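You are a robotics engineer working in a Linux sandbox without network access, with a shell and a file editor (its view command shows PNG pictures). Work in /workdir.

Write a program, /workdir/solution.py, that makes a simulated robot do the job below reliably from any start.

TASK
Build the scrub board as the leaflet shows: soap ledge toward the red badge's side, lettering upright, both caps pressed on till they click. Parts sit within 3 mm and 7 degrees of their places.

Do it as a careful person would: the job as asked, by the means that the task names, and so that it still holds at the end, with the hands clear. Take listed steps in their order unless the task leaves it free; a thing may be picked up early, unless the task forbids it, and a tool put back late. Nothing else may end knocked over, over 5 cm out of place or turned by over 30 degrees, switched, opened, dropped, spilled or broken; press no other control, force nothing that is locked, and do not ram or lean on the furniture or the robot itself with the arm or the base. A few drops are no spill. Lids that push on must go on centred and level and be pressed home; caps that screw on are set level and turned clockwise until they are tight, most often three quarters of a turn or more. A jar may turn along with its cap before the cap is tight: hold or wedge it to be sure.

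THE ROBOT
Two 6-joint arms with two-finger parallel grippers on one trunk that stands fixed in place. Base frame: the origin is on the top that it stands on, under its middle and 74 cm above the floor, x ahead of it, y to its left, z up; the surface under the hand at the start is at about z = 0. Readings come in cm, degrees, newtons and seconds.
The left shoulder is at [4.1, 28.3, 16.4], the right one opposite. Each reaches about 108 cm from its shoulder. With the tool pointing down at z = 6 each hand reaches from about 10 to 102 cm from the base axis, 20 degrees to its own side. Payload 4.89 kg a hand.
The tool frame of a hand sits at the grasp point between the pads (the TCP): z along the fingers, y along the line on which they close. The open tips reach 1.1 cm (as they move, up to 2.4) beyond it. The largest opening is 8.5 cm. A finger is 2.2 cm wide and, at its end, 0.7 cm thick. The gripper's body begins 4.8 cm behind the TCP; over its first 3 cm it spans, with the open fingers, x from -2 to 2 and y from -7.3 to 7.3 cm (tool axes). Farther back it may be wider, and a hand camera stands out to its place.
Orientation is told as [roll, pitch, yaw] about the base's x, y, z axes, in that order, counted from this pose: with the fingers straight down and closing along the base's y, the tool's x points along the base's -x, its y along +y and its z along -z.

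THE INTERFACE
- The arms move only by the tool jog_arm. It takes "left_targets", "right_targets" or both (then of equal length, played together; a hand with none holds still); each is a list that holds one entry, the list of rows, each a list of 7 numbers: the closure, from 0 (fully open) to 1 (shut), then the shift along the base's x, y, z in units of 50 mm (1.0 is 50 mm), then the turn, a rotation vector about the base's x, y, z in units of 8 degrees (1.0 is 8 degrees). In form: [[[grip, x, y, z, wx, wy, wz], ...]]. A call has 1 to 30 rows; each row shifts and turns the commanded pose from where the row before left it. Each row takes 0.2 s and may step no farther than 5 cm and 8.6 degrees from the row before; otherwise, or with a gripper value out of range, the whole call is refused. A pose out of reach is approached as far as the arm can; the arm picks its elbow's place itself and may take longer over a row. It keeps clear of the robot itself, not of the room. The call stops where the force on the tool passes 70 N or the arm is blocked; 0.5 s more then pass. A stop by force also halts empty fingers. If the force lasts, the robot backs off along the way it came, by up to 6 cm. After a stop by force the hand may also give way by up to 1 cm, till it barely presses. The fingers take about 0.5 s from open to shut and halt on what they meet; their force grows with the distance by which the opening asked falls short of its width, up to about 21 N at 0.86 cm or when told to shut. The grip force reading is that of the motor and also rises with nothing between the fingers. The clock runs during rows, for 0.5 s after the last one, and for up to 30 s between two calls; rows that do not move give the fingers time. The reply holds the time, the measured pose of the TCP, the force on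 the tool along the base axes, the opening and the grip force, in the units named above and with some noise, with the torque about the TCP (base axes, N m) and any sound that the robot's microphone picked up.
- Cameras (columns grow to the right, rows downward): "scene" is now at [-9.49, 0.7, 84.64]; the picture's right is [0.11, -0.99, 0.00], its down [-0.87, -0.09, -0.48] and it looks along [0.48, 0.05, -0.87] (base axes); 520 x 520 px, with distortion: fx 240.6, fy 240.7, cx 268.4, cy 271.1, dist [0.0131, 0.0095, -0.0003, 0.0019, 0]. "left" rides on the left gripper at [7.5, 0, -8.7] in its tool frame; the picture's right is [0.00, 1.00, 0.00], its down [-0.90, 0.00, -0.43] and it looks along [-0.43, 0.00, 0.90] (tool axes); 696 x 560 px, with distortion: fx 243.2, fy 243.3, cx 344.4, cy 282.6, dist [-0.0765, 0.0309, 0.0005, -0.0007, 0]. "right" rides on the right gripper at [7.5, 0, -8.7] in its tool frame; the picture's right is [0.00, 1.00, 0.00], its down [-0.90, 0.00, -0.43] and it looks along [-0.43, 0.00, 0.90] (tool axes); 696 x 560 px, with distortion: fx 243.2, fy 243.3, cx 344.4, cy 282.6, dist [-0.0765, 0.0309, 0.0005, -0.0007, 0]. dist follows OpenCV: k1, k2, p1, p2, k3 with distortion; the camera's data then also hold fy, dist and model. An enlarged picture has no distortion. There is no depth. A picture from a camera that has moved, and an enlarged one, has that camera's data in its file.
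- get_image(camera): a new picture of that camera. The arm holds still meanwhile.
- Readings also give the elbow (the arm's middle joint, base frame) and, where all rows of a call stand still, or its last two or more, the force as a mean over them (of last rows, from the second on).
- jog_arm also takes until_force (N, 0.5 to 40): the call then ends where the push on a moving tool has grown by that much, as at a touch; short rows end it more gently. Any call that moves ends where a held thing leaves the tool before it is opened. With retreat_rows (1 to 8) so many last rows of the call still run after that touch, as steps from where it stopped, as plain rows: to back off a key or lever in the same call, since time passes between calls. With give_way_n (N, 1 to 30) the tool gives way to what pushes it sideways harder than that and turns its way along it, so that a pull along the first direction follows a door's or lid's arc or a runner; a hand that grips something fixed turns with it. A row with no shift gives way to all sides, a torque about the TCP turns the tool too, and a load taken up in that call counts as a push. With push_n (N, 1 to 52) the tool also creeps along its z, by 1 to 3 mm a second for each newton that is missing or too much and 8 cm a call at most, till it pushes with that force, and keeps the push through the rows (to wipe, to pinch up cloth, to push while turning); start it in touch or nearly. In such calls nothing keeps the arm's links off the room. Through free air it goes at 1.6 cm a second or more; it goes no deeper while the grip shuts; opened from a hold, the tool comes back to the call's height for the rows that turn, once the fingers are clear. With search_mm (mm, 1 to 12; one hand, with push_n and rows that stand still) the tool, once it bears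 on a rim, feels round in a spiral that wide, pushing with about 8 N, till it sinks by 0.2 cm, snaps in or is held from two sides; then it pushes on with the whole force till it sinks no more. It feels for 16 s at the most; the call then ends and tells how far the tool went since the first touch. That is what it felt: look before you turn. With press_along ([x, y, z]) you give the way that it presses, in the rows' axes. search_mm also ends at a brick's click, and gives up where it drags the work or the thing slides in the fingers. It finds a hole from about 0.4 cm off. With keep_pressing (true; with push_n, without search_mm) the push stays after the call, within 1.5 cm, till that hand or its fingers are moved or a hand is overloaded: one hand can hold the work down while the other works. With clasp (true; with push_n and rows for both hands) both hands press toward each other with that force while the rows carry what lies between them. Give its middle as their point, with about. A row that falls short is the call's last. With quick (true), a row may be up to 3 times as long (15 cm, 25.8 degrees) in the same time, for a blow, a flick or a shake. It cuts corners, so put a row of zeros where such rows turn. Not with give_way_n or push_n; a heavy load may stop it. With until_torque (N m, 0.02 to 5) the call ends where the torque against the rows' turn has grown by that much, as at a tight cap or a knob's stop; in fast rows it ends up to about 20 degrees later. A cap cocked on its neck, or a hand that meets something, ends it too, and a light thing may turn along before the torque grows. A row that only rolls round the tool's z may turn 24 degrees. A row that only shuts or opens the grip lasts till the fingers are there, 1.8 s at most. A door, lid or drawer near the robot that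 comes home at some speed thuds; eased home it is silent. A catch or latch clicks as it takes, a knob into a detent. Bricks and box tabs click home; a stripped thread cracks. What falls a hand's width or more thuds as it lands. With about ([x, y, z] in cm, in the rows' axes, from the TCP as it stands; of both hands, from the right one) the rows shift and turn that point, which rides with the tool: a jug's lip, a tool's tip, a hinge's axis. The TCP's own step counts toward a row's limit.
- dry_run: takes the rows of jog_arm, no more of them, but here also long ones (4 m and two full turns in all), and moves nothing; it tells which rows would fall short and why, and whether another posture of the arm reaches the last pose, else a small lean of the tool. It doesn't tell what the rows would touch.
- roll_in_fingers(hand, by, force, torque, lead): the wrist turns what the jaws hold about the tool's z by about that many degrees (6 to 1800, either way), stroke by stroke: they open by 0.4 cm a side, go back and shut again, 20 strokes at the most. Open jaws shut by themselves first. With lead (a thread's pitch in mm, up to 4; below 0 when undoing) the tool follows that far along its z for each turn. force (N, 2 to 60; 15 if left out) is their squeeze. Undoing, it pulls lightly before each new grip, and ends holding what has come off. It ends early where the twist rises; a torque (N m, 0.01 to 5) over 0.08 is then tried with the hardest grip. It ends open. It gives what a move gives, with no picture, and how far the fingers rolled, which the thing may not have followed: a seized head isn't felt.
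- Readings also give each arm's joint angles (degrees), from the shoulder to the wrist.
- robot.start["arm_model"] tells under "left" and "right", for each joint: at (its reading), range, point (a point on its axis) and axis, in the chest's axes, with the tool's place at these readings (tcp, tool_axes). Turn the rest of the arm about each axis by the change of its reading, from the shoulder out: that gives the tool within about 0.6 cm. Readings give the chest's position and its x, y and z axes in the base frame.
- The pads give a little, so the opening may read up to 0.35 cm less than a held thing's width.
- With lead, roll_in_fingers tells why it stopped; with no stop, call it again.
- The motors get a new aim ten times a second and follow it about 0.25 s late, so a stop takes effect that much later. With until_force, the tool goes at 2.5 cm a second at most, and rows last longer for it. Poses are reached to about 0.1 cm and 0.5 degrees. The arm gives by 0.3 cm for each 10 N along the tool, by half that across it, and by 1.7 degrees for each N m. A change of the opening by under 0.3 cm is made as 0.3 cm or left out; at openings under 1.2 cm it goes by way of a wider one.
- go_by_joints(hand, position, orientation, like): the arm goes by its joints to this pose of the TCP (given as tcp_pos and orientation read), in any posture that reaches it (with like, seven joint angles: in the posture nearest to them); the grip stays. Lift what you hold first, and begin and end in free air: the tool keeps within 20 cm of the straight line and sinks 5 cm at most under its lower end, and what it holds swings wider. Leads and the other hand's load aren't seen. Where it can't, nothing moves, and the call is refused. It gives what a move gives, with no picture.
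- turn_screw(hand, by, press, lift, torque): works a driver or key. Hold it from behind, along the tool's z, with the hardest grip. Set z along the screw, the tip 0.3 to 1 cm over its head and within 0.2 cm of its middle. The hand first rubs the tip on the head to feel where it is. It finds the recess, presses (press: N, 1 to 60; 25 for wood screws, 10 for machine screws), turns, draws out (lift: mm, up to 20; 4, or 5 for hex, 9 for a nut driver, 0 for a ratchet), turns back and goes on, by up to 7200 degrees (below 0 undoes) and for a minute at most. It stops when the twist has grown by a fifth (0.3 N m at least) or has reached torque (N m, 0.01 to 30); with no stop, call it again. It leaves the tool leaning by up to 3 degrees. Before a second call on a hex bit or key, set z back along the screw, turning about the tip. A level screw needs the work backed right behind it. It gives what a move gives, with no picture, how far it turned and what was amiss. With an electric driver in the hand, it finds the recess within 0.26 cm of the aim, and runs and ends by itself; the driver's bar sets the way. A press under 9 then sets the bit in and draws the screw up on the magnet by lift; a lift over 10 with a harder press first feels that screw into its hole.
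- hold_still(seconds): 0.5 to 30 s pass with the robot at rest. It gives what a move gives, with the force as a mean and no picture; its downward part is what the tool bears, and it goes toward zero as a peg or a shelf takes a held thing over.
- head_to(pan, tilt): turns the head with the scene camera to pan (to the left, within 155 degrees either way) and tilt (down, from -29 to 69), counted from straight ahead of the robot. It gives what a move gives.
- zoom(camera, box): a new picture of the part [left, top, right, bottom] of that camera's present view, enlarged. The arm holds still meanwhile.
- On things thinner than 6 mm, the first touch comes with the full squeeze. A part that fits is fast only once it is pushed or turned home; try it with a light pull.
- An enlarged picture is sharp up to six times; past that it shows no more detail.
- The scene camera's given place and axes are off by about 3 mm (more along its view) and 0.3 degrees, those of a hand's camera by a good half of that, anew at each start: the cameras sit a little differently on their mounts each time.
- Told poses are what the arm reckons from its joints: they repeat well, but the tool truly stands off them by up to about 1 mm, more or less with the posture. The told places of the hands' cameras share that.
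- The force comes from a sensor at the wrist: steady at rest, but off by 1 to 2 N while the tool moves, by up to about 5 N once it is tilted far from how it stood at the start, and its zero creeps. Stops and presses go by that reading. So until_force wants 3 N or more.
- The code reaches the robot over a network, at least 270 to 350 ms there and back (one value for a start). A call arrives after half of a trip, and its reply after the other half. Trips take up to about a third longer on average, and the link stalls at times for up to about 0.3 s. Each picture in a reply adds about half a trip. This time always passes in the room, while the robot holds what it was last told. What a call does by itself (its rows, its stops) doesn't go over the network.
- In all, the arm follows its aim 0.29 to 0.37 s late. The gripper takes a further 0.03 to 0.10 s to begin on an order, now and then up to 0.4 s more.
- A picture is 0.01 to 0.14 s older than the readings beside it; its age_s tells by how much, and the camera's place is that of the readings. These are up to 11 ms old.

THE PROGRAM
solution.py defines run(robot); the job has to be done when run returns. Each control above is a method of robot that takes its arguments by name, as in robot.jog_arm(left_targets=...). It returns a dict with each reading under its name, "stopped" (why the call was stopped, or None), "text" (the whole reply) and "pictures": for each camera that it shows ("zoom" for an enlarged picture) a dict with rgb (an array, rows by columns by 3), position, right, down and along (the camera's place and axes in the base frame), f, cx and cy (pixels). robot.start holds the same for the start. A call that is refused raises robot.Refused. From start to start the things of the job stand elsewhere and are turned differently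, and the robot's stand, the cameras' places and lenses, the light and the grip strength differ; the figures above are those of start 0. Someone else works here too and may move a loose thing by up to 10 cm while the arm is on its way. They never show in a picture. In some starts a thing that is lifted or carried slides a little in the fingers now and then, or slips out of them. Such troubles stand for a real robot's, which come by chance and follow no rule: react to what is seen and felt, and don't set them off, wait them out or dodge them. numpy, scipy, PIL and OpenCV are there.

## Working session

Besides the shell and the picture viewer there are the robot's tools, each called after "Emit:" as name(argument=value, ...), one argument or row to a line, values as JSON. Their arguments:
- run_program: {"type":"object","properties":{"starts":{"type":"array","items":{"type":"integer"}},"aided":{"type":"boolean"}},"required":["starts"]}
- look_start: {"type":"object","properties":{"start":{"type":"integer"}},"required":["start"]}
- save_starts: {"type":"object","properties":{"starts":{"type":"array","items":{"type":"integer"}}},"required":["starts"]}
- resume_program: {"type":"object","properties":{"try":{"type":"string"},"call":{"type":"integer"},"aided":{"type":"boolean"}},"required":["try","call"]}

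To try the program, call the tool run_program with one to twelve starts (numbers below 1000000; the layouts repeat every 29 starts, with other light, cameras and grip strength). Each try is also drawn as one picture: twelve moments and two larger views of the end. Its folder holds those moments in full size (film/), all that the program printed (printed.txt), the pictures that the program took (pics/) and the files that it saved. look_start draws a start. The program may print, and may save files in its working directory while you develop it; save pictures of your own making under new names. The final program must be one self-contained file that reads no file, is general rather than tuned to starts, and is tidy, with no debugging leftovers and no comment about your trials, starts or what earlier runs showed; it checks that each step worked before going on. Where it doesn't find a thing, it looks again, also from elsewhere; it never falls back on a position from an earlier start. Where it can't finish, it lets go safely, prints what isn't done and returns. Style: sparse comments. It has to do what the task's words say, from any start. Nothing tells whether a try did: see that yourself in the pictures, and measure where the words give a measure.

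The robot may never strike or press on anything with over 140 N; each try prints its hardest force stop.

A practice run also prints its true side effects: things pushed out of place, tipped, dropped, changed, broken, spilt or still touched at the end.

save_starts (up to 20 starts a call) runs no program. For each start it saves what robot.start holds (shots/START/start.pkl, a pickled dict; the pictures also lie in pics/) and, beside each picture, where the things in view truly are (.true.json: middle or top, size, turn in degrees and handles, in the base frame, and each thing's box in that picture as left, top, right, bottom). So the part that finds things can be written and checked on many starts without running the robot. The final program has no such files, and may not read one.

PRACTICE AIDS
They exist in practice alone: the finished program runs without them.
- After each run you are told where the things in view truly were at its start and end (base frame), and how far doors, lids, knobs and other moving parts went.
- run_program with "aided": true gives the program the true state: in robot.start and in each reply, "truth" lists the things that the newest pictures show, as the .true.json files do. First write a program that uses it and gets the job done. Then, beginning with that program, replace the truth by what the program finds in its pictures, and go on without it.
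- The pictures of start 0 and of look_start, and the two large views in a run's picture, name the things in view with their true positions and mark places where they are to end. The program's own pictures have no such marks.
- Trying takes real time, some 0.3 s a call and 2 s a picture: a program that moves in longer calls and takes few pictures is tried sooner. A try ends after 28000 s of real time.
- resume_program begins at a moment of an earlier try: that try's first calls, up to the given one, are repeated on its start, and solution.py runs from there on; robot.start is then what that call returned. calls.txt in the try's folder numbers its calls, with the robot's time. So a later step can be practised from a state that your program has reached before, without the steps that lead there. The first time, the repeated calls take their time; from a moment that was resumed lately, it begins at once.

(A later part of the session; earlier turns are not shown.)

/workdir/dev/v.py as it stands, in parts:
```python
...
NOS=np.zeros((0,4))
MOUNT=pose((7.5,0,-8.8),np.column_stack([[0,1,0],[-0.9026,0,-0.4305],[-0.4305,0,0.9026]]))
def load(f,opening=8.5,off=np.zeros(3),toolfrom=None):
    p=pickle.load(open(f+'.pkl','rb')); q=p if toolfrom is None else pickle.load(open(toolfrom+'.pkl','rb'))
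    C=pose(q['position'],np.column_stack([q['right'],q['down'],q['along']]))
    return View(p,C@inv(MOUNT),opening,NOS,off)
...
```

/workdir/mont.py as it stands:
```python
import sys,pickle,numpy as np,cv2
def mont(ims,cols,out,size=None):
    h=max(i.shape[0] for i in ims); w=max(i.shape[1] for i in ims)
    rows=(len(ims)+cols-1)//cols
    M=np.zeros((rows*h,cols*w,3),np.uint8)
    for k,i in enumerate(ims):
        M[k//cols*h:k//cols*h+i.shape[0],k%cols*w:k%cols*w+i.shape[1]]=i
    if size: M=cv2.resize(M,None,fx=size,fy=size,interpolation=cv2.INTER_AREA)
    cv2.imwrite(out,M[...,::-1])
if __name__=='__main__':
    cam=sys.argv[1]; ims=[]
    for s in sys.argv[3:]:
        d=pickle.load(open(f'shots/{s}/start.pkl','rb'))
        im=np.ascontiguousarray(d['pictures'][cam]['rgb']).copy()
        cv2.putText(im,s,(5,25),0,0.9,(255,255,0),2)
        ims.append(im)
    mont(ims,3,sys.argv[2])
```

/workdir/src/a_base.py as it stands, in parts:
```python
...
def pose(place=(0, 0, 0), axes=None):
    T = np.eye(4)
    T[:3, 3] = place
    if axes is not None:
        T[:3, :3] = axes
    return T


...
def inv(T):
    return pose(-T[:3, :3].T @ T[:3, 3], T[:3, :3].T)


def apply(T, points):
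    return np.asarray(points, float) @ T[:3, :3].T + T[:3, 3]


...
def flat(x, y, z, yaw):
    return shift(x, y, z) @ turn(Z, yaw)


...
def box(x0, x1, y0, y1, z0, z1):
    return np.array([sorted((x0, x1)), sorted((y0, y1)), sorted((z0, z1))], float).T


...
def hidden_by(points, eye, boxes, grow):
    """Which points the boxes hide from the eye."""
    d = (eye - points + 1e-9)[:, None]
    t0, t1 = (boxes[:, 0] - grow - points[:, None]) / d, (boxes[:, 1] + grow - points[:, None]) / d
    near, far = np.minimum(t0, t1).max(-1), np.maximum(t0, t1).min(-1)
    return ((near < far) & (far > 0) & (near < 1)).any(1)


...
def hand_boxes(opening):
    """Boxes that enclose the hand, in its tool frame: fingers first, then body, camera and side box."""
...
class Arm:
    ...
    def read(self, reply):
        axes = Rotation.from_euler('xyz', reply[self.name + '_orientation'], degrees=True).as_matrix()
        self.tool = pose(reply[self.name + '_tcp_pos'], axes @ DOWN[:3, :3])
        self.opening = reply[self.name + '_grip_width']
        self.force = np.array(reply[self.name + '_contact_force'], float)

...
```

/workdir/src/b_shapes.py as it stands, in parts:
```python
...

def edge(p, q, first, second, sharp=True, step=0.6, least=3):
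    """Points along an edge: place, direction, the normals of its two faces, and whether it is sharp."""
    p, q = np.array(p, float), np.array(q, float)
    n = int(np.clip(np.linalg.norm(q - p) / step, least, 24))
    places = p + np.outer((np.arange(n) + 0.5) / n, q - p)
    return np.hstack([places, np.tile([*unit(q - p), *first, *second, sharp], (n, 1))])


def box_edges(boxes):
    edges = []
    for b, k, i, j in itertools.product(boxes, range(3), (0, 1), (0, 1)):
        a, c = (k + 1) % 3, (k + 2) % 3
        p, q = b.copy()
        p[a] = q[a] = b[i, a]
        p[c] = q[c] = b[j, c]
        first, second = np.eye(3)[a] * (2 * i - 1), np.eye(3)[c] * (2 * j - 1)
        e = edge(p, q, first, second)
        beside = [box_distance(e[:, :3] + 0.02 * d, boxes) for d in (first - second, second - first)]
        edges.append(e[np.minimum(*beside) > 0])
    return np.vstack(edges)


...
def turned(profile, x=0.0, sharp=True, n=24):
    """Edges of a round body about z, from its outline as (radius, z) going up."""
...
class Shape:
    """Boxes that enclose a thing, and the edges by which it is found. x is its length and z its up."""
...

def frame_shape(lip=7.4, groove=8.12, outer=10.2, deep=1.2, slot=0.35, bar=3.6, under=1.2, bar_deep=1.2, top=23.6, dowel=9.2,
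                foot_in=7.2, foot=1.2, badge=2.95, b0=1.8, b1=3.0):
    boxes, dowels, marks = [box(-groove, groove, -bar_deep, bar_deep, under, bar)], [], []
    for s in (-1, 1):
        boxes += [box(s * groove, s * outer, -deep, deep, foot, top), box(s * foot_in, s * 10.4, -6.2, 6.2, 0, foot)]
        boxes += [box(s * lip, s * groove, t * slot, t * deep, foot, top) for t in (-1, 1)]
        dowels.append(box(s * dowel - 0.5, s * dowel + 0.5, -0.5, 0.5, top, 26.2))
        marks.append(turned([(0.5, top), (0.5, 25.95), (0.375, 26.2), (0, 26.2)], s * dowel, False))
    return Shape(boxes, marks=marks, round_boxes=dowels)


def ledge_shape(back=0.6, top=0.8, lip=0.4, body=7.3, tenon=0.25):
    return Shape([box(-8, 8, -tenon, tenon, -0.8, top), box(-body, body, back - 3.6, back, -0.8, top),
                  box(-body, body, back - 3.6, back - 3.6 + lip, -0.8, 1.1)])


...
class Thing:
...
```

View /workdir/tmp/a.png

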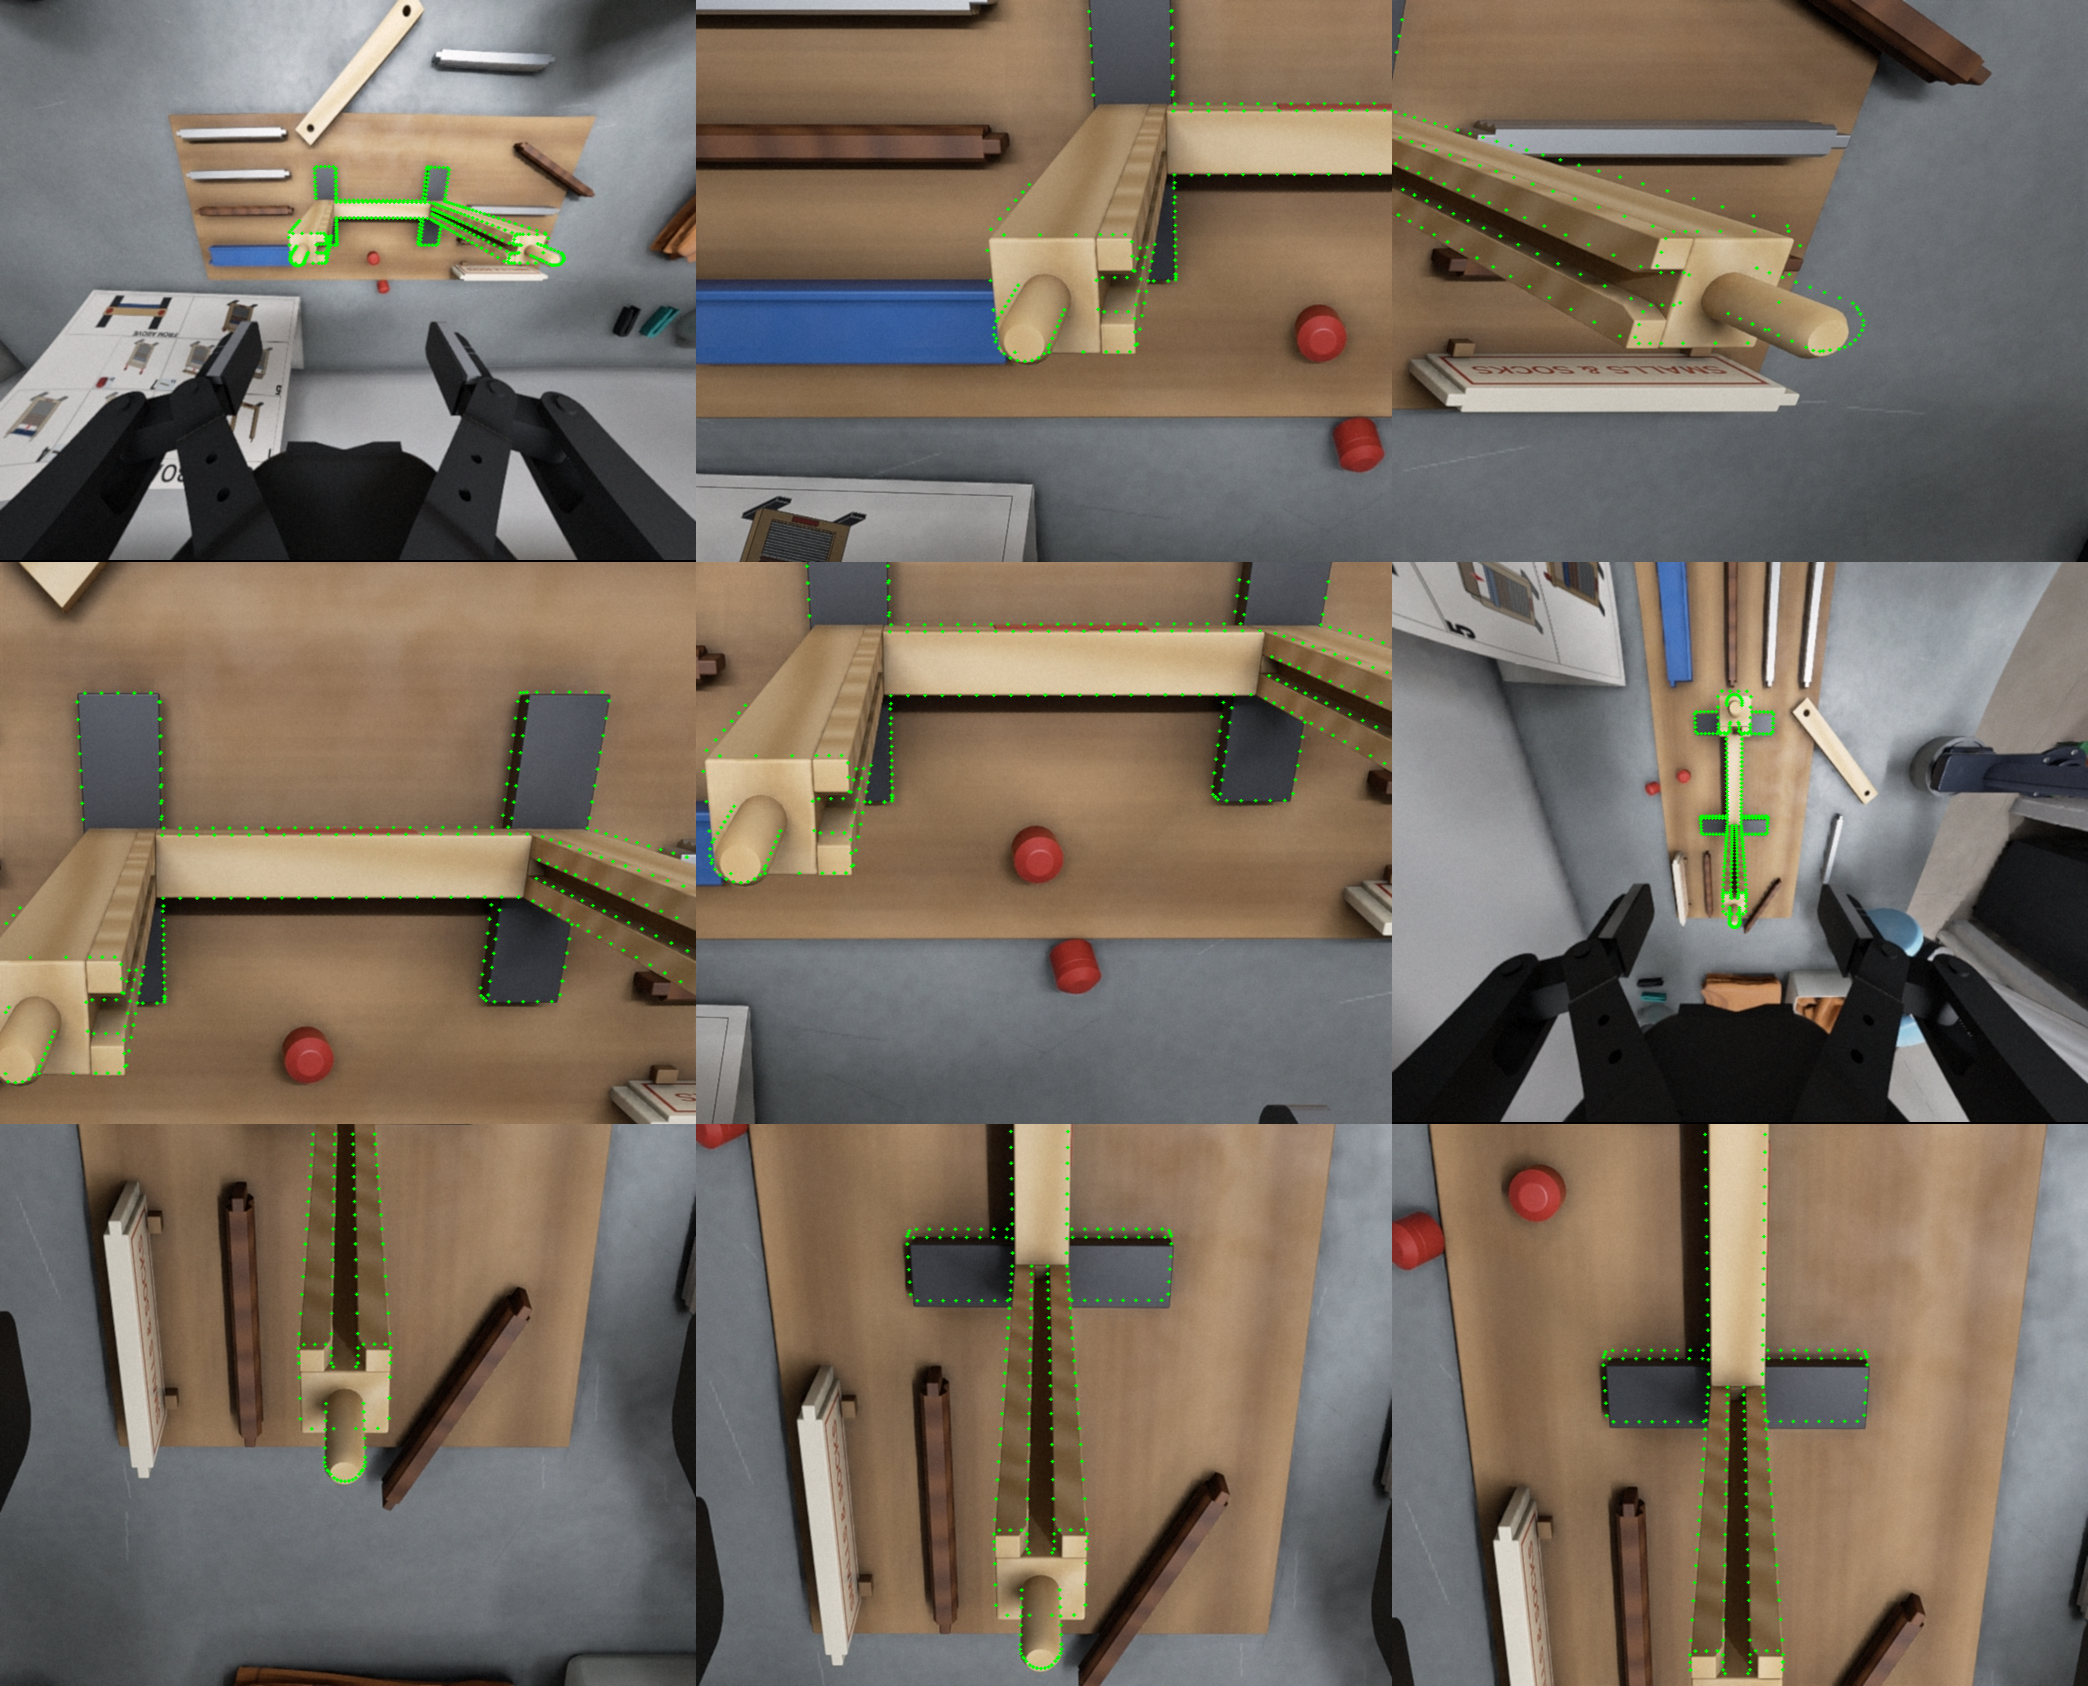

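```bash
cd /workdir && cat > src/c_vision.py <<'E'


# ---------------------------------------------------------------- pictures

CAMERA_DOUBT = np.array([0.2, 0.2, 0.3, 0.2, 0.2, 0.2])


def nudge(change):
    return pose(change[:3], Rotation.from_rotvec(change[3:], degrees=True).as_matrix())


class View:
    """A picture of a hand's camera, with what the robot itself hides in it."""

    def __init__(self, picture, arm, spheres):
        self.rgb = np.asarray(picture['rgb'])
        self.log = cv2.GaussianBlur(np.log(self.rgb.astype(np.float32) + 16), (0, 0), 0.6)
        self.told = pose(picture['position'], np.column_stack([picture[k] for k in ('right', 'down', 'along')]))
        self.focal = np.array([picture['f'], picture.get('fy', picture['f'])])
        self.middle = np.array([picture['cx'], picture['cy']])
        self.lens = picture.get('dist', np.zeros(5))
        self.arm, self.tool, self.hand, self.spheres = arm, arm.tool, hand_boxes(arm.opening)[:-1], spheres
        self.correct()

    def correct(self):
        fix = nudge((self.arm.camera_fix.reshape(2, 3) @ self.tool[:3, :3].T).ravel())
        self.eye, self.axes = self.told[:3, 3] + fix[:3, 3], fix[:3, :3] @ self.told[:3, :3]

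    def project(self, points):
        p = (points - self.eye) @ self.axes
        x, y = np.clip(p[:, :2] / np.maximum(p[:, 2:], 0.01), -3, 3).T
        k1, k2, p1, p2, k3 = self.lens
        r = np.minimum(x * x + y * y, 3.5)
        s = 1 + r * (k1 + r * (k2 + r * k3))
        return self.middle + self.focal * np.column_stack([x * s + 2 * p1 * x * y + p2 * (r + 2 * x * x),
                                                           y * s + 2 * p2 * x * y + p1 * (r + 2 * y * y)])

    def sees(self, points, things=()):
        pixels = self.project(points)
        seen = ((pixels > 3) & (pixels < np.array(self.rgb.shape[1::-1]) - 4)).all(1)
        seen &= (points - self.eye) @ self.axes[:, 2] > 1
        for T, boxes in [(self.tool, self.hand)] + [(t.T, t.shape.boxes) for t in things]:
            back = inv(T)
            seen[seen] = ~hidden_by(apply(back, points[seen]), apply(back, self.eye), boxes, 0.03)
        rays, centres = points[seen] - self.eye, self.spheres[:, :3] - self.eye
        lengths = np.linalg.norm(rays, axis=1, keepdims=True)
        along = rays @ centres.T / lengths
        inside = (centres ** 2).sum(1) - along ** 2 < self.spheres[:, 3] ** 2
        seen[seen] = ~((along > 0) & (along < lengths) & inside).any(1)
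        return seen


def sample(image, pixels):
    maps = pixels.astype(np.float32).reshape(len(pixels), -1, 2)
    values = cv2.remap(image, maps, None, cv2.INTER_LINEAR, borderMode=cv2.BORDER_REPLICATE)
    return values.reshape(*pixels.shape[:-1], -1)


def visible_edges(thing, view, others):
    e, eye = thing.shape.edges, apply(inv(thing.T), view.eye)
    rays = eye - e[:, :3]
    rays /= np.linalg.norm(rays, axis=1, keepdims=True)
    first, second = (rays * e[:, 6:9]).sum(1) > 0, (rays * e[:, 9:12]).sum(1) > 0
    e = e[((first != second) | (first & (e[:, 12] > 0))) & (np.abs((rays * e[:, 3:6]).sum(1)) < 0.97)]
    e = e[~hidden_by(e[:, :3], eye, thing.shape.solid, -0.02)]
    return e[view.sees(apply(thing.T, e[:, :3]), others)]


def match_edges(view, T, edges, reach, camera_reach):
    """For each edge point: how its pixel moves with the thing and with the camera, how far it may be off,
    and the offset and strength of the likeliest edge of the picture."""
    points = apply(T, edges[:, :3])
    pixels = view.project(points)
    along = view.project(points + 0.02 * edges[:, 3:6] @ T[:3, :3].T) - pixels
    along /= np.linalg.norm(along, axis=1, keepdims=True) + 1e-12
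    across = along[:, ::-1] * (1, -1)
    moves = np.column_stack([((view.project(points + 0.01 * a) - pixels) * across).sum(1) * 100 for a in (X, Y, Z)])
    by_thing, by_camera = (np.hstack([moves @ axes, np.radians(np.cross(points - centre, moves) @ axes)])
                           for centre, axes in ((T[:3, 3], T[:3, :3]), (view.eye, -view.tool[:3, :3])))
    spread = np.clip(np.linalg.norm(np.hstack([by_thing * reach, by_camera * camera_reach]), axis=1), 1.0, 25)
    steps = np.arange(-math.ceil(2 * spread.max()) - 2, math.ceil(2 * spread.max()) + 3)
    spots = pixels[:, None] + steps[:, None] * across[:, None]
    profile = sum(sample(view.log, spots + k * along[:, None]) for k in (-1.2, 0, 1.2)) / 3
    slope = np.linalg.norm(profile[:, 2:] - profile[:, :-2], axis=2) / 2
    before, here, after = slope[:, :-2], slope[:, 1:-1], slope[:, 2:]
    strength = np.where((here >= before) & (here > after), here ** 2 / (here ** 2 + 0.05 ** 2), 0)
    offset = steps[2:-2] + 0.5 * (before - after) / np.minimum(before - 2 * here + after, -1e-6) * (strength > 0)
    best = np.arange(len(edges)), (strength * np.exp(-0.5 * (offset / spread[:, None]) ** 2)).argmax(1)
    return by_thing, by_camera, spread, offset[best], strength[best]


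def adjust(things, doubts, views, others=(), arms=()):
    """Moves the things, and the cameras of these arms, till the edges lie on those in the views.
    A doubt tells how far off a thing may be, along and about its own axes."""
    doubt = np.array(list(doubts) + [CAMERA_DOUBT] * len(arms), float)
    change = np.array([np.zeros(6)] * len(things) + [arm.camera_fix for arm in arms])
    starts = [t.T for t in things]
    for k, share in enumerate((1, 0.7, 0.5, 0.35, 0.2, 0.1, 0.05, 0)):
        if k in (0, 2, 5):
            seen = [(i, v, visible_edges(t, v, [o for o in (*others, *things) if o is not t]))
                    for i, t in enumerate(things) for v in views]
        rows = []
        for i, v, e in seen:
            if len(e) > 5:
                by_thing, by_camera, *found = match_edges(v, things[i].T, e, share * doubt[i],
                                                          share * CAMERA_DOUBT * (v.arm in arms))
                jacobian = np.zeros((len(e), *doubt.shape))
                jacobian[:, i] = by_thing
                if v.arm in arms:
                    jacobian[:, len(things) + arms.index(v.arm)] = by_camera
                rows.append((np.full(len(e), i), jacobian.reshape(len(e), -1), *found))
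        if not rows:
            return
        owner, jacobian, spread, offset, strength = map(np.concatenate, zip(*rows))
        rest = offset
        for tight in (1, 0.6, 0.4):
            weighted = jacobian.T * strength / ((tight * spread) ** 2 + rest ** 2) / 4
            step = np.linalg.solve(weighted @ jacobian + np.diag(doubt.ravel() ** -2),
                                   weighted @ offset - (change / doubt ** 2).ravel())
            rest = offset - jacobian @ step
        change += step.reshape(-1, 6)
        for t, start, c in zip(things, starts, change):
            t.T = start @ nudge(c)
        for arm, c in zip(arms, change[len(things):]):
            arm.camera_fix = c.copy()
        for v in views if arms else ():
            v.correct()
    for i, t in enumerate(things):
        agreement = (strength * np.exp(-0.5 * (rest / 0.7) ** 2))[owner == i]
        t.score = float(agreement.sum() / (len(agreement) + 5))


def fit(kind, T, doubt, views, others=()):
    thing = Thing(kind, T)
    adjust([thing], [doubt], views, others)
    return thing
E
python - <<'E'
s=open('/workdir/src/b_shapes.py').read()
old=s[s.index('def frame_shape'):s.index('def ledge_shape')]
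new='''def frame_shape(lip=7.4, groove=8.12, outer=10.2, deep=1.2, slot=0.35, flare=0.55, bar=3.6, under=1.2, bar_deep=1.15, top=23.6, dowel=9.2,
                foot_in=7.2, foot_out=10.4, foot_len=6.2, foot=1.25, tip=26.2, r=0.5, rt=0.375):
    boxes, dowels, marks = [box(-groove, groove, -bar_deep, bar_deep, under, bar)], [], []
    for s in (-1, 1):
        boxes += [box(s * groove, s * outer, -deep, deep, foot, top), box(s * foot_in, s * foot_out, -foot_len, foot_len, 0, foot)]
        for t in (-1, 1):
            boxes += [box(s * lip, s * groove, t * slot, t * deep, foot, top - 0.6), box(s * lip, s * groove, t * flare, t * deep, top - 0.6, top)]
        dowels.append(box(s * dowel - 0.5, s * dowel + 0.5, -0.5, 0.5, top, 26.2))
        marks.append(turned([(r, top), (r, tip - 0.25), (rt, tip), (0, tip)], s * dowel, False))
    return Shape(boxes, marks=marks, round_boxes=dowels)


'''
s=s.replace(old,new)
s=s.replace("edges.append(e[np.minimum(*beside) > 0])","edges.append(e[np.minimum(*beside) > 0])")
open('/workdir/src/b_shapes.py','w').write(s)
s=open('/workdir/dev/v.py').read()
s=s[:s.index('def load')]+'''class FakeArm:
    def __init__(s): s.camera_fix=np.zeros(6); s.opening=8.5
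def load(f,arm,opening=8.5):
    p=pickle.load(open(f+'.pkl','rb'))
    C=pose(p['position'],np.column_stack([p['right'],p['down'],p['along']]))
    arm.tool=C@inv(MOUNT); arm.opening=opening
    return View(p,arm,NOS)
def overlay(v,things,scale=1,others=(),crop=None):
    im=cv2.resize(v.rgb,None,fx=scale,fy=scale,interpolation=cv2.INTER_CUBIC) if scale!=1 else v.rgb.copy()
    allp=[]
    for t in things:
        e=visible_edges(t,v,[o for o in (*others,*things) if o is not t])
        if not len(e): continue
        P=(v.project(apply(t.T,e[:,:3]))+0.5)*scale-0.5; allp.append(P)
        for p in P: cv2.circle(im,tuple(np.round(p*16).astype(int)),int(16*1.0),(0,255,0),-1,cv2.LINE_AA,4)
    if crop and allp:
        P=np.vstack(allp); a=np.maximum(P.min(0)-crop,0).astype(int); b=(P.max(0)+crop).astype(int); im=im[a[1]:b[1],a[0]:b[0]]
    return np.ascontiguousarray(im)
def show(T): return '(%.2f %.2f %.2f) ypr %s'%(*T[:3,3],Rotation.from_matrix(T[:3,:3]).as_euler('ZYX',degrees=True))
import inspect
def shape_fit(maker,params,groups,free,spreads=(4,3,2,1.5,1,1),prior=0.15):
    """groups: list of (thing, doubt, views, others). Joint fit of params, poses, cameras."""
    p=dict({k:v.default for k,v in inspect.signature(maker).parameters.items()},**params); p0=dict(p)
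    arms=list({id(v.arm):v.arm for g in groups for v in g[2]}.values())
    n=len(free)+6*len(groups)+6*len(arms); ch=np.zeros((len(groups),6))
    for sp in spreads:
        sh=maker(**p); cols=[]
        for k in free:
            e2=maker(**dict(p,**{k:p[k]+1e-5})).edges
            if len(e2)!=len(sh.edges): e2=maker(**dict(p,**{k:p[k]-1e-5})).edges; cols.append((e2-sh.edges)[:,:3]/-1e-5)
            else: cols.append((e2-sh.edges)[:,:3]/1e-5)
        sh.edges=np.hstack([sh.edges]+cols)
        A=[];B=[];W=[];S=[]
        for gi,(t,d,views,oth) in enumerate(groups):
            t.shape=sh
            for v in views:
                e=visible_edges(t,v,oth)
                if len(e)<3: continue
                bt,bc,s,o,st=match_edges(v,t.T,e,np.array([1,1,1,0,0,0])*0.025*sp,0)
                J=np.zeros((len(e),n))
                for j in range(len(free)): J[:,j]=(bt[:,:3]*e[:,13+3*j:16+3*j]).sum(1)
                J[:,len(free)+6*gi:len(free)+6*gi+6]=bt
                a=len(free)+6*len(groups)+6*arms.index(v.arm); J[:,a:a+6]=bc
                A.append(J);B.append(o);W.append(st);S.append(s)
        A,B,W,S=map(np.concatenate,(A,B,W,S))
        sig=np.concatenate([np.full(len(free),prior)]+[g[1] for g in groups]+[getattr(a,'doubt',CAMERA_DOUBT) for a in arms])
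        cur=np.concatenate([[p[k]-p0[k] for k in free],ch.ravel()]+[a.camera_fix-getattr(a,'centre',0) for a in arms])
        r=B
        for tight in (1,.6,.4,.4):
            w=W/((tight*S)**2+r**2)/4
            N=(A.T*w)@A+np.diag(sig**-2.)
            st=np.linalg.solve(N,(A.T*w)@B-cur/sig**2); r=B-A@st
        for j,k in enumerate(free): p[k]+=st[j]
        for gi,g in enumerate(groups):
            s6=st[len(free)+6*gi:len(free)+6*gi+6]; ch[gi]+=s6; g[0].T=g[0].T@nudge(s6)
        for ai,a in enumerate(arms): a.camera_fix=a.camera_fix+st[len(free)+6*len(groups)+6*ai:][:6]
        for g in groups:
            for v in g[2]: v.correct()
    sd=np.sqrt(np.diag(np.linalg.inv(N)))
    print(' '.join('%s=%.3f(%.3f)'%(k,p[k],sd[j]) for j,k in enumerate(free)),'score %.2f'%np.mean(W*np.exp(-.5*(r/.7)**2)))
    for g in groups: g[0].shape=maker(**p)
    return p
'''
open('/workdir/dev/v.py','w').write(s)
E
cat > tmp/t1.py <<'E'
exec(open('dev/v.py').read())
R='runs/005_start0/'
Ra,La=FakeArm(),FakeArm()
import re
print([l[:60] for l in open(R+'calls.txt') if 'get_image' in l])
names=['B','B_0','B_1','B_2','B_3','C','C_0','C_1','C_2','D','D_0','D_1','D_2','D_3','D_4']
views=[load(R+n,Ra) for n in names]
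f=Thing('frame',flat(37.1,3,0.9,-90)); b=Thing('board',flat(37.1,3,0,-90))
t=time.time()
adjust([f,b],[[.05,.05,.01,.02,.02,.3],[.2,.2,.01,.01,.01,.3]],[v for v,n in zip(views,names) if len(n)==1],arms=[Ra]); print(show(f.T),f.score,show(b.T),b.score,Ra.camera_fix,time.time()-t)
for v in views: v.correct()
p=shape_fit(frame_shape,{},[(f,[.2,.2,.01,.02,.02,.3],views,[])],'lip groove outer deep slot flare bar under bar_deep top dowel foot_in foot_out foot_len foot tip r rt'.split(),spreads=(6,5,4,3,2,1.5,1,1))
print(show(f.T),Ra.camera_fix)
mont([overlay(v,[f]) for v in views[1:3]+views[6:7]+views[9:]],3,'tmp/a.png')
E
python tmp/t1.py
```

```text
['3 4.1 s get_image\n', '12 11.2 s get_image\n', '18 17.0 s get_image\n', '25 25.9 s get_image\n', '33 33.1 s get_image\n', '41 40.9 s get_image\n', '47 48.6 s get_image\n']
(37.20 3.01 0.91) ypr [-90.13   0.     0.01] 0.5811782110384407 (37.23 3.01 -0.00) ypr [-90.13   0.    -0.  ] 0.5861702745876051 [ 0.18  0.03 -0.02 -0.11  0.11 -0.17] 0.055965423583984375
lip=7.454(0.005) groove=8.147(0.010) outer=10.239(0.007) deep=1.198(0.002) slot=0.347(0.002) flare=0.550(0.003) bar=3.679(0.012) under=1.381(0.017) bar_deep=1.216(0.002) top=23.798(0.019) dowel=9.205(0.006) foot_in=7.277(0.005) foot_out=10.458(0.007) foot_len=6.207(0.007) foot=1.455(0.013) tip=26.443(0.023) r=0.508(0.002) rt=0.357(0.012) score 0.66
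(37.23 3.02 0.92) ypr [-89.96   0.05   0.07] [ 0.19 -0.05 -0.26 -0.14  0.14 -0.27]
```

View /workdir/tmp/a.png

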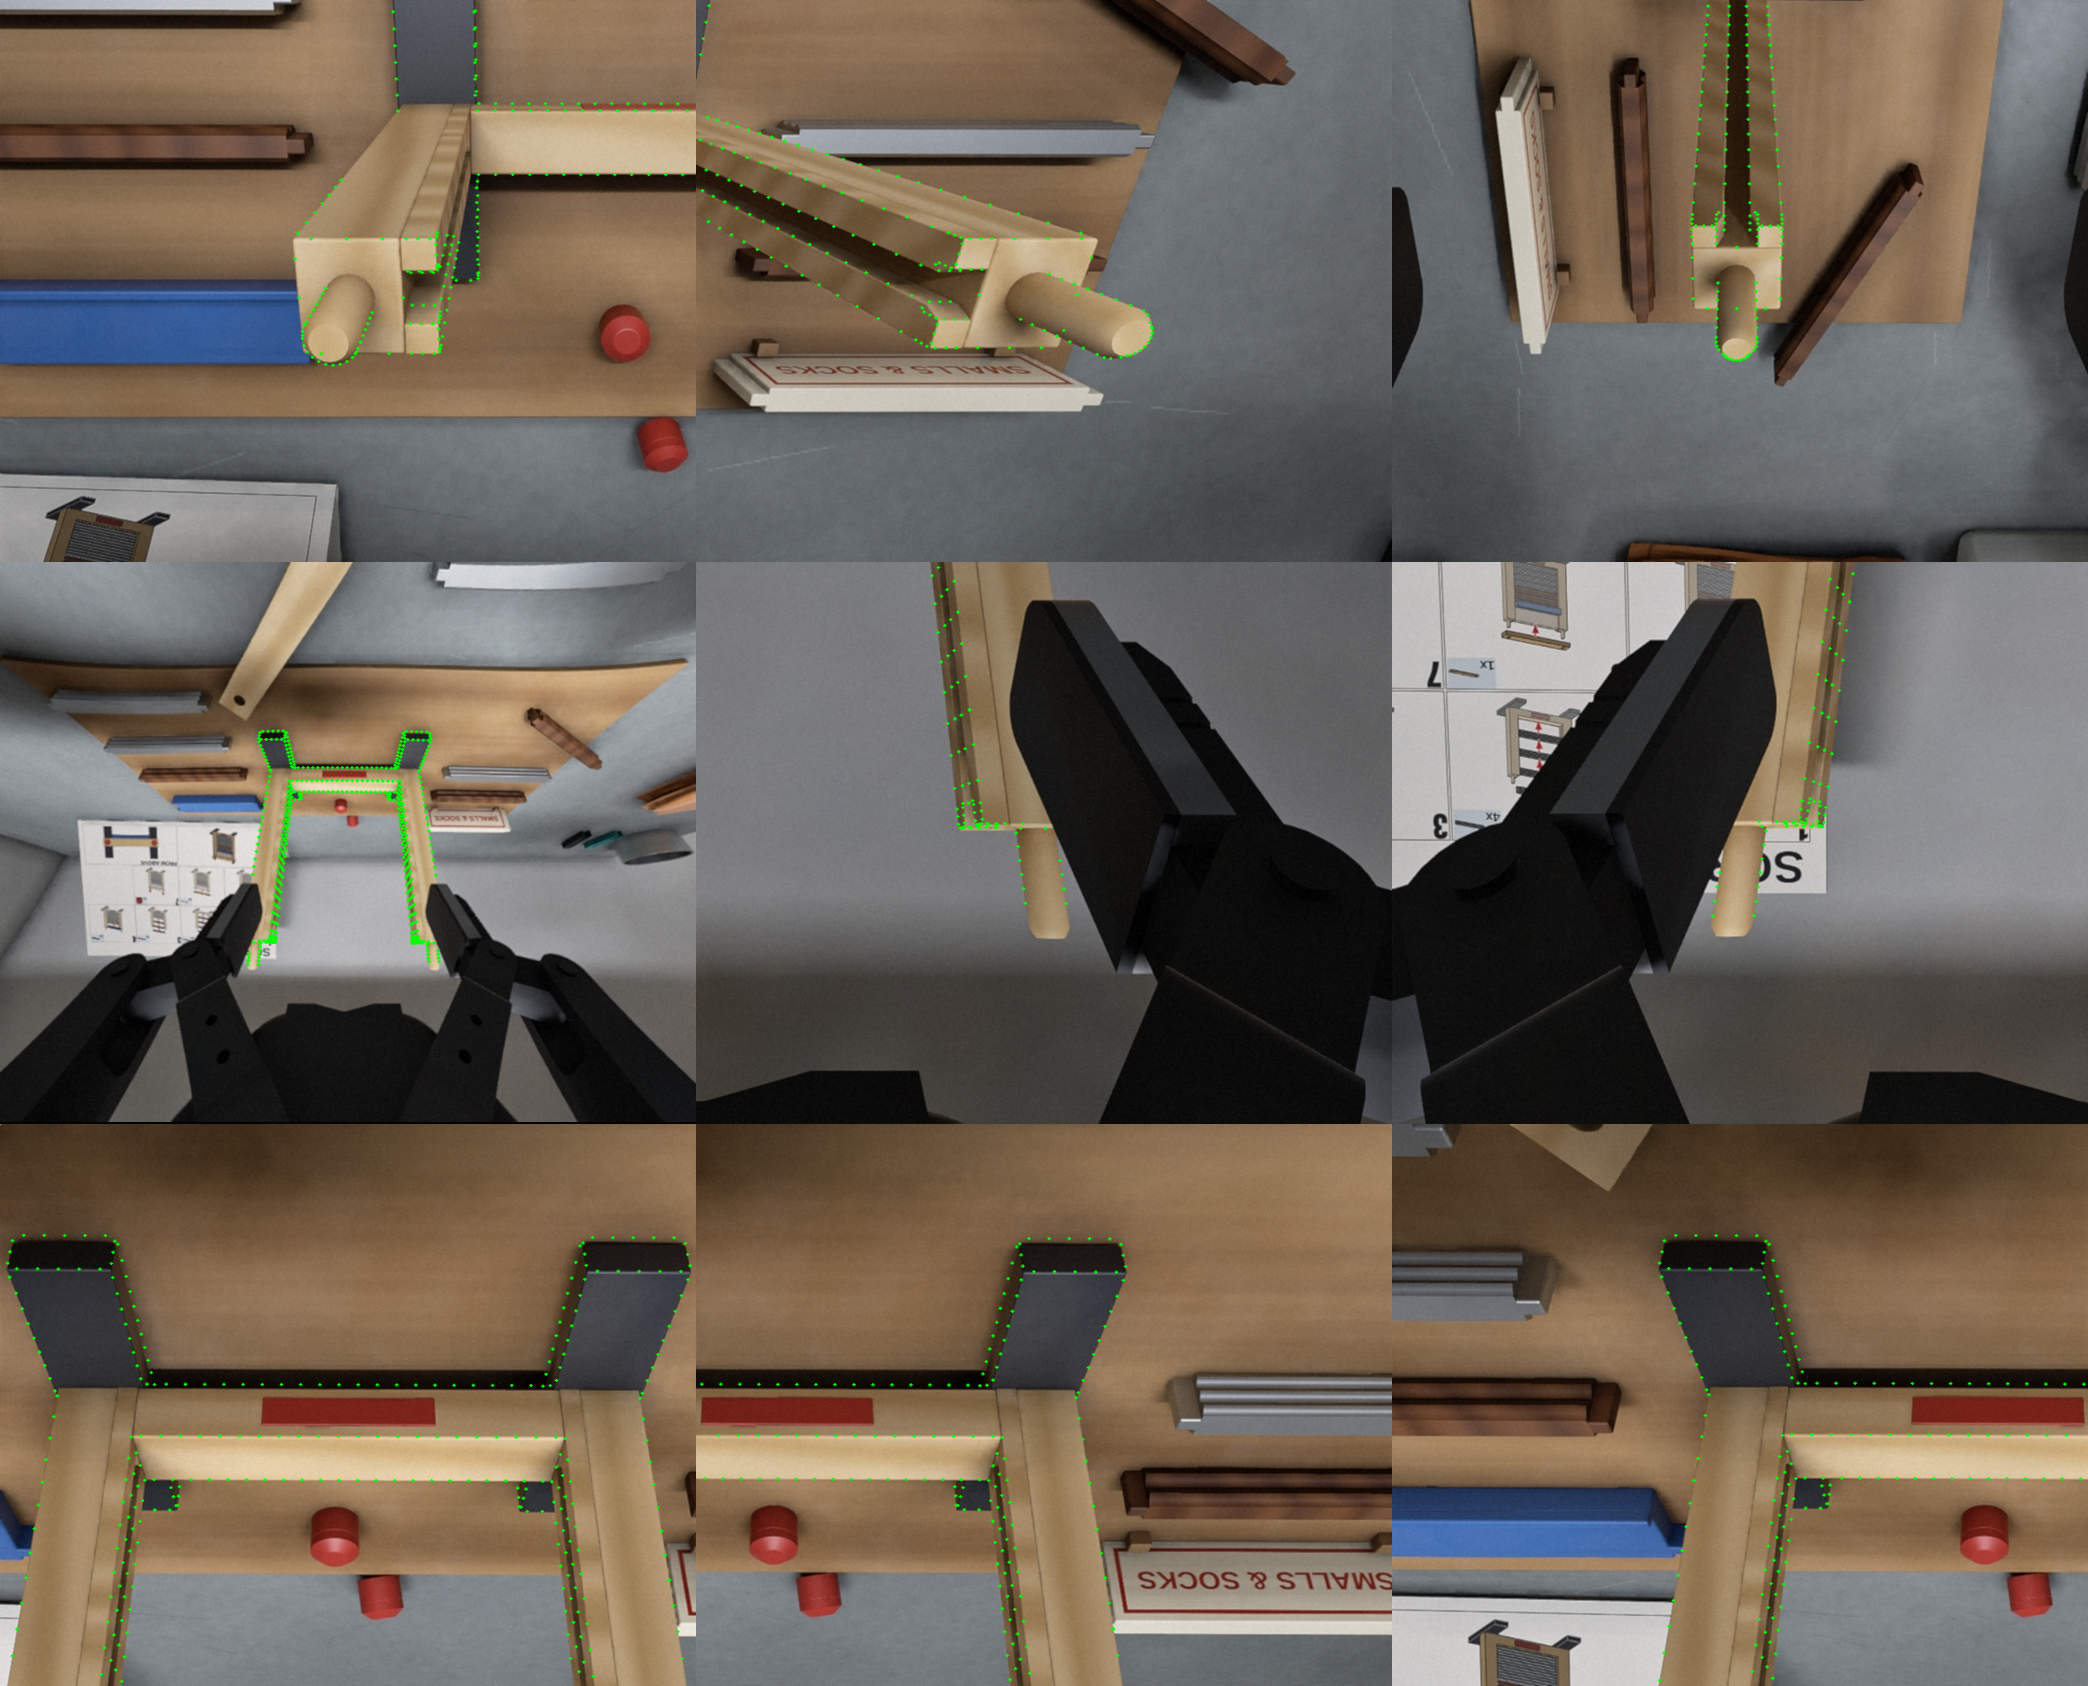

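```bash
cd /workdir && grep -n "shot\|go(" runs/005_start0/solution.py | tail -22 | cut -c1-170; grep -n "shot\|go(" runs/007_start0/solution.py | tail -22 | cut -c1-170
cat > tmp/t1.py <<'E'
exec(open('dev/v.py').read())
R='runs/005_start0/'
Ra,La=FakeArm(),FakeArm()
v=load(R+'B_0',Ra)
f=Thing('frame',flat(37.1,3,0.9,-90))
e=visible_edges(f,v,[]); print(e[(np.abs(e[:,2]-23.6)<0.01)&(e[:,0]>8)][:,:3].T)
e=f.shape.edges; print(e[(np.abs(e[:,2]-23.6)<0.01)&(e[:,0]>8.13)][:,:3].T)
E
python tmp/t1.py
```

```text
33:def shot(b,h,name,pts=(),z=6):
44:    b.go('left',[35,40,42])
45:    b.go('right',[44,-33,40],rpy([0,-35,0]))
46:    shot(b,'right','A',[(64,y,z) for y in (-18,-28,-38,-48) for z in (19,)]+[(60,-18,11),(56,-22,4)],z=5)
47:    b.go('right',[36,-12,36],rpy([0,0,0]))
48:    b.go('right',[39,-3,34],rpy([0,0,0]))
49:    shot(b,'right','B',[(37.1,-6,25),(37.1,12,25),(37.1,3,4),(45.9,2.4,2)],z=4)
50:    b.go('right',[37,3,36],rpy([0,0,90]))
51:    shot(b,'right','C',[(37.1,12,25),(37.1,12,15),(37.1,12,4)],z=4)
52:    b.go('right',[37,-12,38],rpy([0,0,0]))
53:    b.go('right',[22,-12,38],rpy([0,0,0]))
54:    b.go('right',[22,3,24],rpy([0,-40,0]))
55:    shot(b,'right','D',[(37.1,12,25),(37.1,-6,25),(37.1,3,3),(37.1,12,3),(37.1,-6,3)],z=4)
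56:    b.go('right',[22,-20,30],rpy([0,0,0]))
57:    b.go('right',[36,-20,12],rpy([0,0,0]))
58:    shot(b,'right','E',[(31.9,-27,2),(31.9,-11.5,2),(37.5,-27,2),(45.4,-27,2),(45.4,-11.5,2)],z=5)
59:    b.go('right',[36,-30,15],rpy([0,0,0]))
60:    b.go('right',[38,-30,10],rpy([0,0,90]))
61:    shot(b,'right','F',[(31.9,-27,2),(37.5,-27,2),(45.4,-27,2)],z=5)
62:    b.go('right',[36,-30,35],rpy([0,0,0]))
63:    b.go('left',[38,28,14],rpy([0,-20,0]))
64:    shot(b,'left','G',[(48,25,3),(48,17.5,3),(48,33,3)],z=3)
18:    def go(s,h,p,R=None,g=None,step=4.5,astep=8,**k):
33:def shot(b,h,name,pts=(),z=6):
47:    b.go('left',[35,40,36])
48:    b.go(h,[31.9,-16.9,32],rpy([0,0,90]),g=0.6); pr(b.last,h)
52:        b.go(h,[x,-16.9,12],rpy([0,0,90]),g=0.6); shot(b,h,'pre%d'%k,[(x,-26,2)],z=3)
53:        b.go(h,[x,-16.9,4.1],rpy([0,0,90])); pr(b.last,h,'down')
54:        b.go(h,[x,-16.9,4.1],rpy([0,0,90]),g=1); pr(b.last,h,'grip')
55:        b.go(h,[x,-16.9,32],rpy([0,0,90])); b.last=robot.hold_still(seconds=1); pr(b.last,h,'up')
56:        b.go(h,[37.1,5.3,32],rpy([0,0,90]))
57:        b.go(h,[37.1,5.3,28.3],rpy([0,0,90])); b.go(h,[37.1,5.3,28.3],rpy([0,0,90])); pr(b.last,h,'above')
58:        shot(b,h,'in%d'%k,[(37.1,-5,25.5)],z=4)
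59:        shot(b,h,'inw%d'%k,[(37.1,-2,25.5)],z=2)
60:        b.go(h,[37.1,5.3,26],rpy([0,0,90]),step=0.4,until_force=4); pr(b.last,h,'enter')
62:        b.go(h,[37.1,5.3,zrel],rpy([0,0,90]),step=0.5,until_force=4); pr(b.last,h,'lower')
63:        shot(b,h,'low%d'%k,[(37.1,-5,zrel-2)],z=2)
66:        b.go(h,[37.1,5.3,32],rpy([0,0,90]))
67:        b.go(h,[30,-17,32],rpy([0,0,90]))
[[ 8.47  9.16  9.85  8.47  9.16  9.85  8.12  8.12 10.2  10.2  10.2  10.2 ]
 [-1.2  -1.2  -1.2   1.2   1.2   1.2  -0.3   0.3  -0.9  -0.3   0.3   0.9 ]
 [23.6  23.6  23.6  23.6  23.6  23.6  23.6  23.6  23.6  23.6  23.6  23.6 ]]
[[ 8.47  9.16  9.85  8.47  9.16  9.85 10.2  10.2  10.2  10.2 ]
 [-1.2  -1.2  -1.2   1.2   1.2   1.2  -0.9  -0.3   0.3   0.9 ]
 [23.6  23.6  23.6  23.6  23.6  23.6  23.6  23.6  23.6  23.6 ]]
```

```bash
cd /workdir && sed -i 's/step=0.6, least=3/step=0.5, least=4/' src/b_shapes.py && cat > tmp/t1.py <<'E'
exec(open('dev/v.py').read())
R='runs/005_start0/'
Ra,La=FakeArm(),FakeArm()
names=['B','B_0','B_1','B_2','B_3','C','C_0','C_1','C_2','D','D_0','D_1','D_2','D_3','D_4']
views=[load(R+n,Ra) for n in names]
f=Thing('frame',flat(37.1,3,0.9,-90)); b=Thing('board',flat(37.1,3,0,-90))
adjust([f,b],[[.05,.05,.01,.02,.02,.3],[.2,.2,.01,.01,.01,.3]],[v for v,n in zip(views,names) if len(n)==1],arms=[Ra])
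for v in views: v.correct()
p=shape_fit(frame_shape,{},[(f,[.2,.2,.1,.1,.1,.3],views,[])],'lip groove outer deep slot flare bar under bar_deep top dowel foot_in foot r rt'.split(),spreads=(4,3,2,1.5,1,1,1,1))
print(show(f.T),Ra.camera_fix)
Ra.centre=Ra.camera_fix.copy(); Ra.doubt=np.full(6,0.01)
ev=[load(R+n,Ra) for n in ['E','E_0','E_1','E_2','E_3','E_4','F','F_0','F_1','F_2']]
R7='runs/007_start0/'
ev+=[load(R7+n,Ra,3.4) for n in ['pre0','pre0_0']]
allv=views+ev
D=[.2,.2,.1,.3,.3,.5]
def groups(kind,places): 
    out=[]
    for P in places:
        t=fit(kind,P,D,[v for v in allv if v.focal[0]<300],[f]); print(kind,show(t.T),'%.2f'%t.score); out.append((t,D,allv,[f]))
    return out
gz=groups('zinc',[flat(31.9,-19.2,1.9,-90),flat(26.3,-19.2,1.9,-90),flat(37.1,25.2,1.9,-90)])
shape_fit(slat_shape,{},gz,'face rib body tenon'.split(),spreads=(2,1.5,1,1))
gw=groups('wood',[flat(37.5,-19.2,1.9,-90),flat(42.5,25.2,1.9,-90)])
shape_fit(slat_shape,dict(face=.45,rib=.5),gw,'face rib body tenon'.split(),spreads=(2,1.5,1,1))
gl=groups('ledge',[flat(45.4+1.2,-19.2,1.7,-90)])
shape_fit(ledge_shape,{},gl,'back top lip body tenon'.split(),spreads=(4,3,2,1.5,1,1))
gp=groups('panel',[flat(48.1,25.2,3.1,-90)])
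shape_fit(panel_shape,{},gp,'body tenon'.split(),spreads=(4,3,2,1.5,1,1))
gc=groups('cap',[flat(45.9,2.4,1.95,0)])
shape_fit(cap_shape,{},gc,'shoulder top'.split(),spreads=(4,3,2,1.5,1,1))
T=[g[0] for g in gz+gw+gl+gp+gc]
for t in T: print(t.kind,show(t.T))
mont([overlay(v,T,others=[f]) for v in [ev[1],ev[3],ev[4],ev[7],ev[8],ev[9],views[13],views[6],views[2]]],3,'tmp/a.png')
E
python tmp/t1.py
```

```text
lip=7.429(0.002) groove=8.116(0.007) outer=10.207(0.004) deep=1.194(0.002) slot=0.347(0.002) flare=0.549(0.003) bar=3.442(0.007) under=1.149(0.016) bar_deep=1.212(0.002) top=23.520(0.008) dowel=9.170(0.004) foot_in=7.249(0.003) foot=1.240(0.008) r=0.502(0.002) rt=0.321(0.010) score 0.68
(37.24 3.03 1.13) ypr [-90.07   0.11   0.09] [ 0.19 -0.03 -0.14 -0.14  0.12 -0.16]
zinc (31.99 -19.22 1.90) ypr [-90.14   0.13  -0.17] 0.60
zinc (26.38 -19.23 1.92) ypr [-90.07   0.03   0.03] 0.59
zinc (37.19 25.19 2.01) ypr [-90.03  -0.16  -0.07] 0.56
face=0.540(0.002) rib=0.678(0.005) body=7.326(0.006) tenon=0.269(0.005) score 0.60
wood (37.58 -19.25 1.99) ypr [-89.96   0.3   -0.44] 0.61
wood (42.59 25.31 1.82) ypr [-90.06  -0.03   0.11] 0.54
face=0.443(0.002) rib=0.501(0.006) body=7.280(0.007) tenon=0.273(0.004) score 0.57
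ledge (46.81 -19.26 1.62) ypr [-90.21  -0.3    0.1 ] 0.47
back=0.633(0.012) top=0.499(0.009) lip=0.371(0.007) body=7.246(0.005) tenon=0.276(0.011) score 0.60
panel (48.34 25.17 3.16) ypr [-89.98   0.25   0.28] 0.63
body=7.270(0.009) tenon=0.270(0.005) score 0.70
cap (46.12 2.34 2.04) ypr [ 0.    0.   -0.01] 0.79
shoulder=0.543(0.014) top=0.497(0.018) score 0.82
zinc (32.01 -19.18 1.94) ypr [-90.09   0.13   0.14]
zinc (26.39 -19.18 1.96) ypr [-90.12   0.01   0.37]
zinc (37.26 25.26 2.05) ypr [-90.06  -0.12  -0.18]
wood (37.59 -19.24 1.96) ypr [-89.98   0.3   -0.77]
wood (42.72 25.42 1.72) ypr [-89.95   0.43  -0.16]
ledge (46.73 -19.22 1.87) ypr [-90.12   0.01   0.6 ]
panel (48.28 25.22 3.24) ypr [-89.89   0.36   0.42]
cap (46.08 2.40 2.12) ypr [-0.   -0.04  0.03]
```

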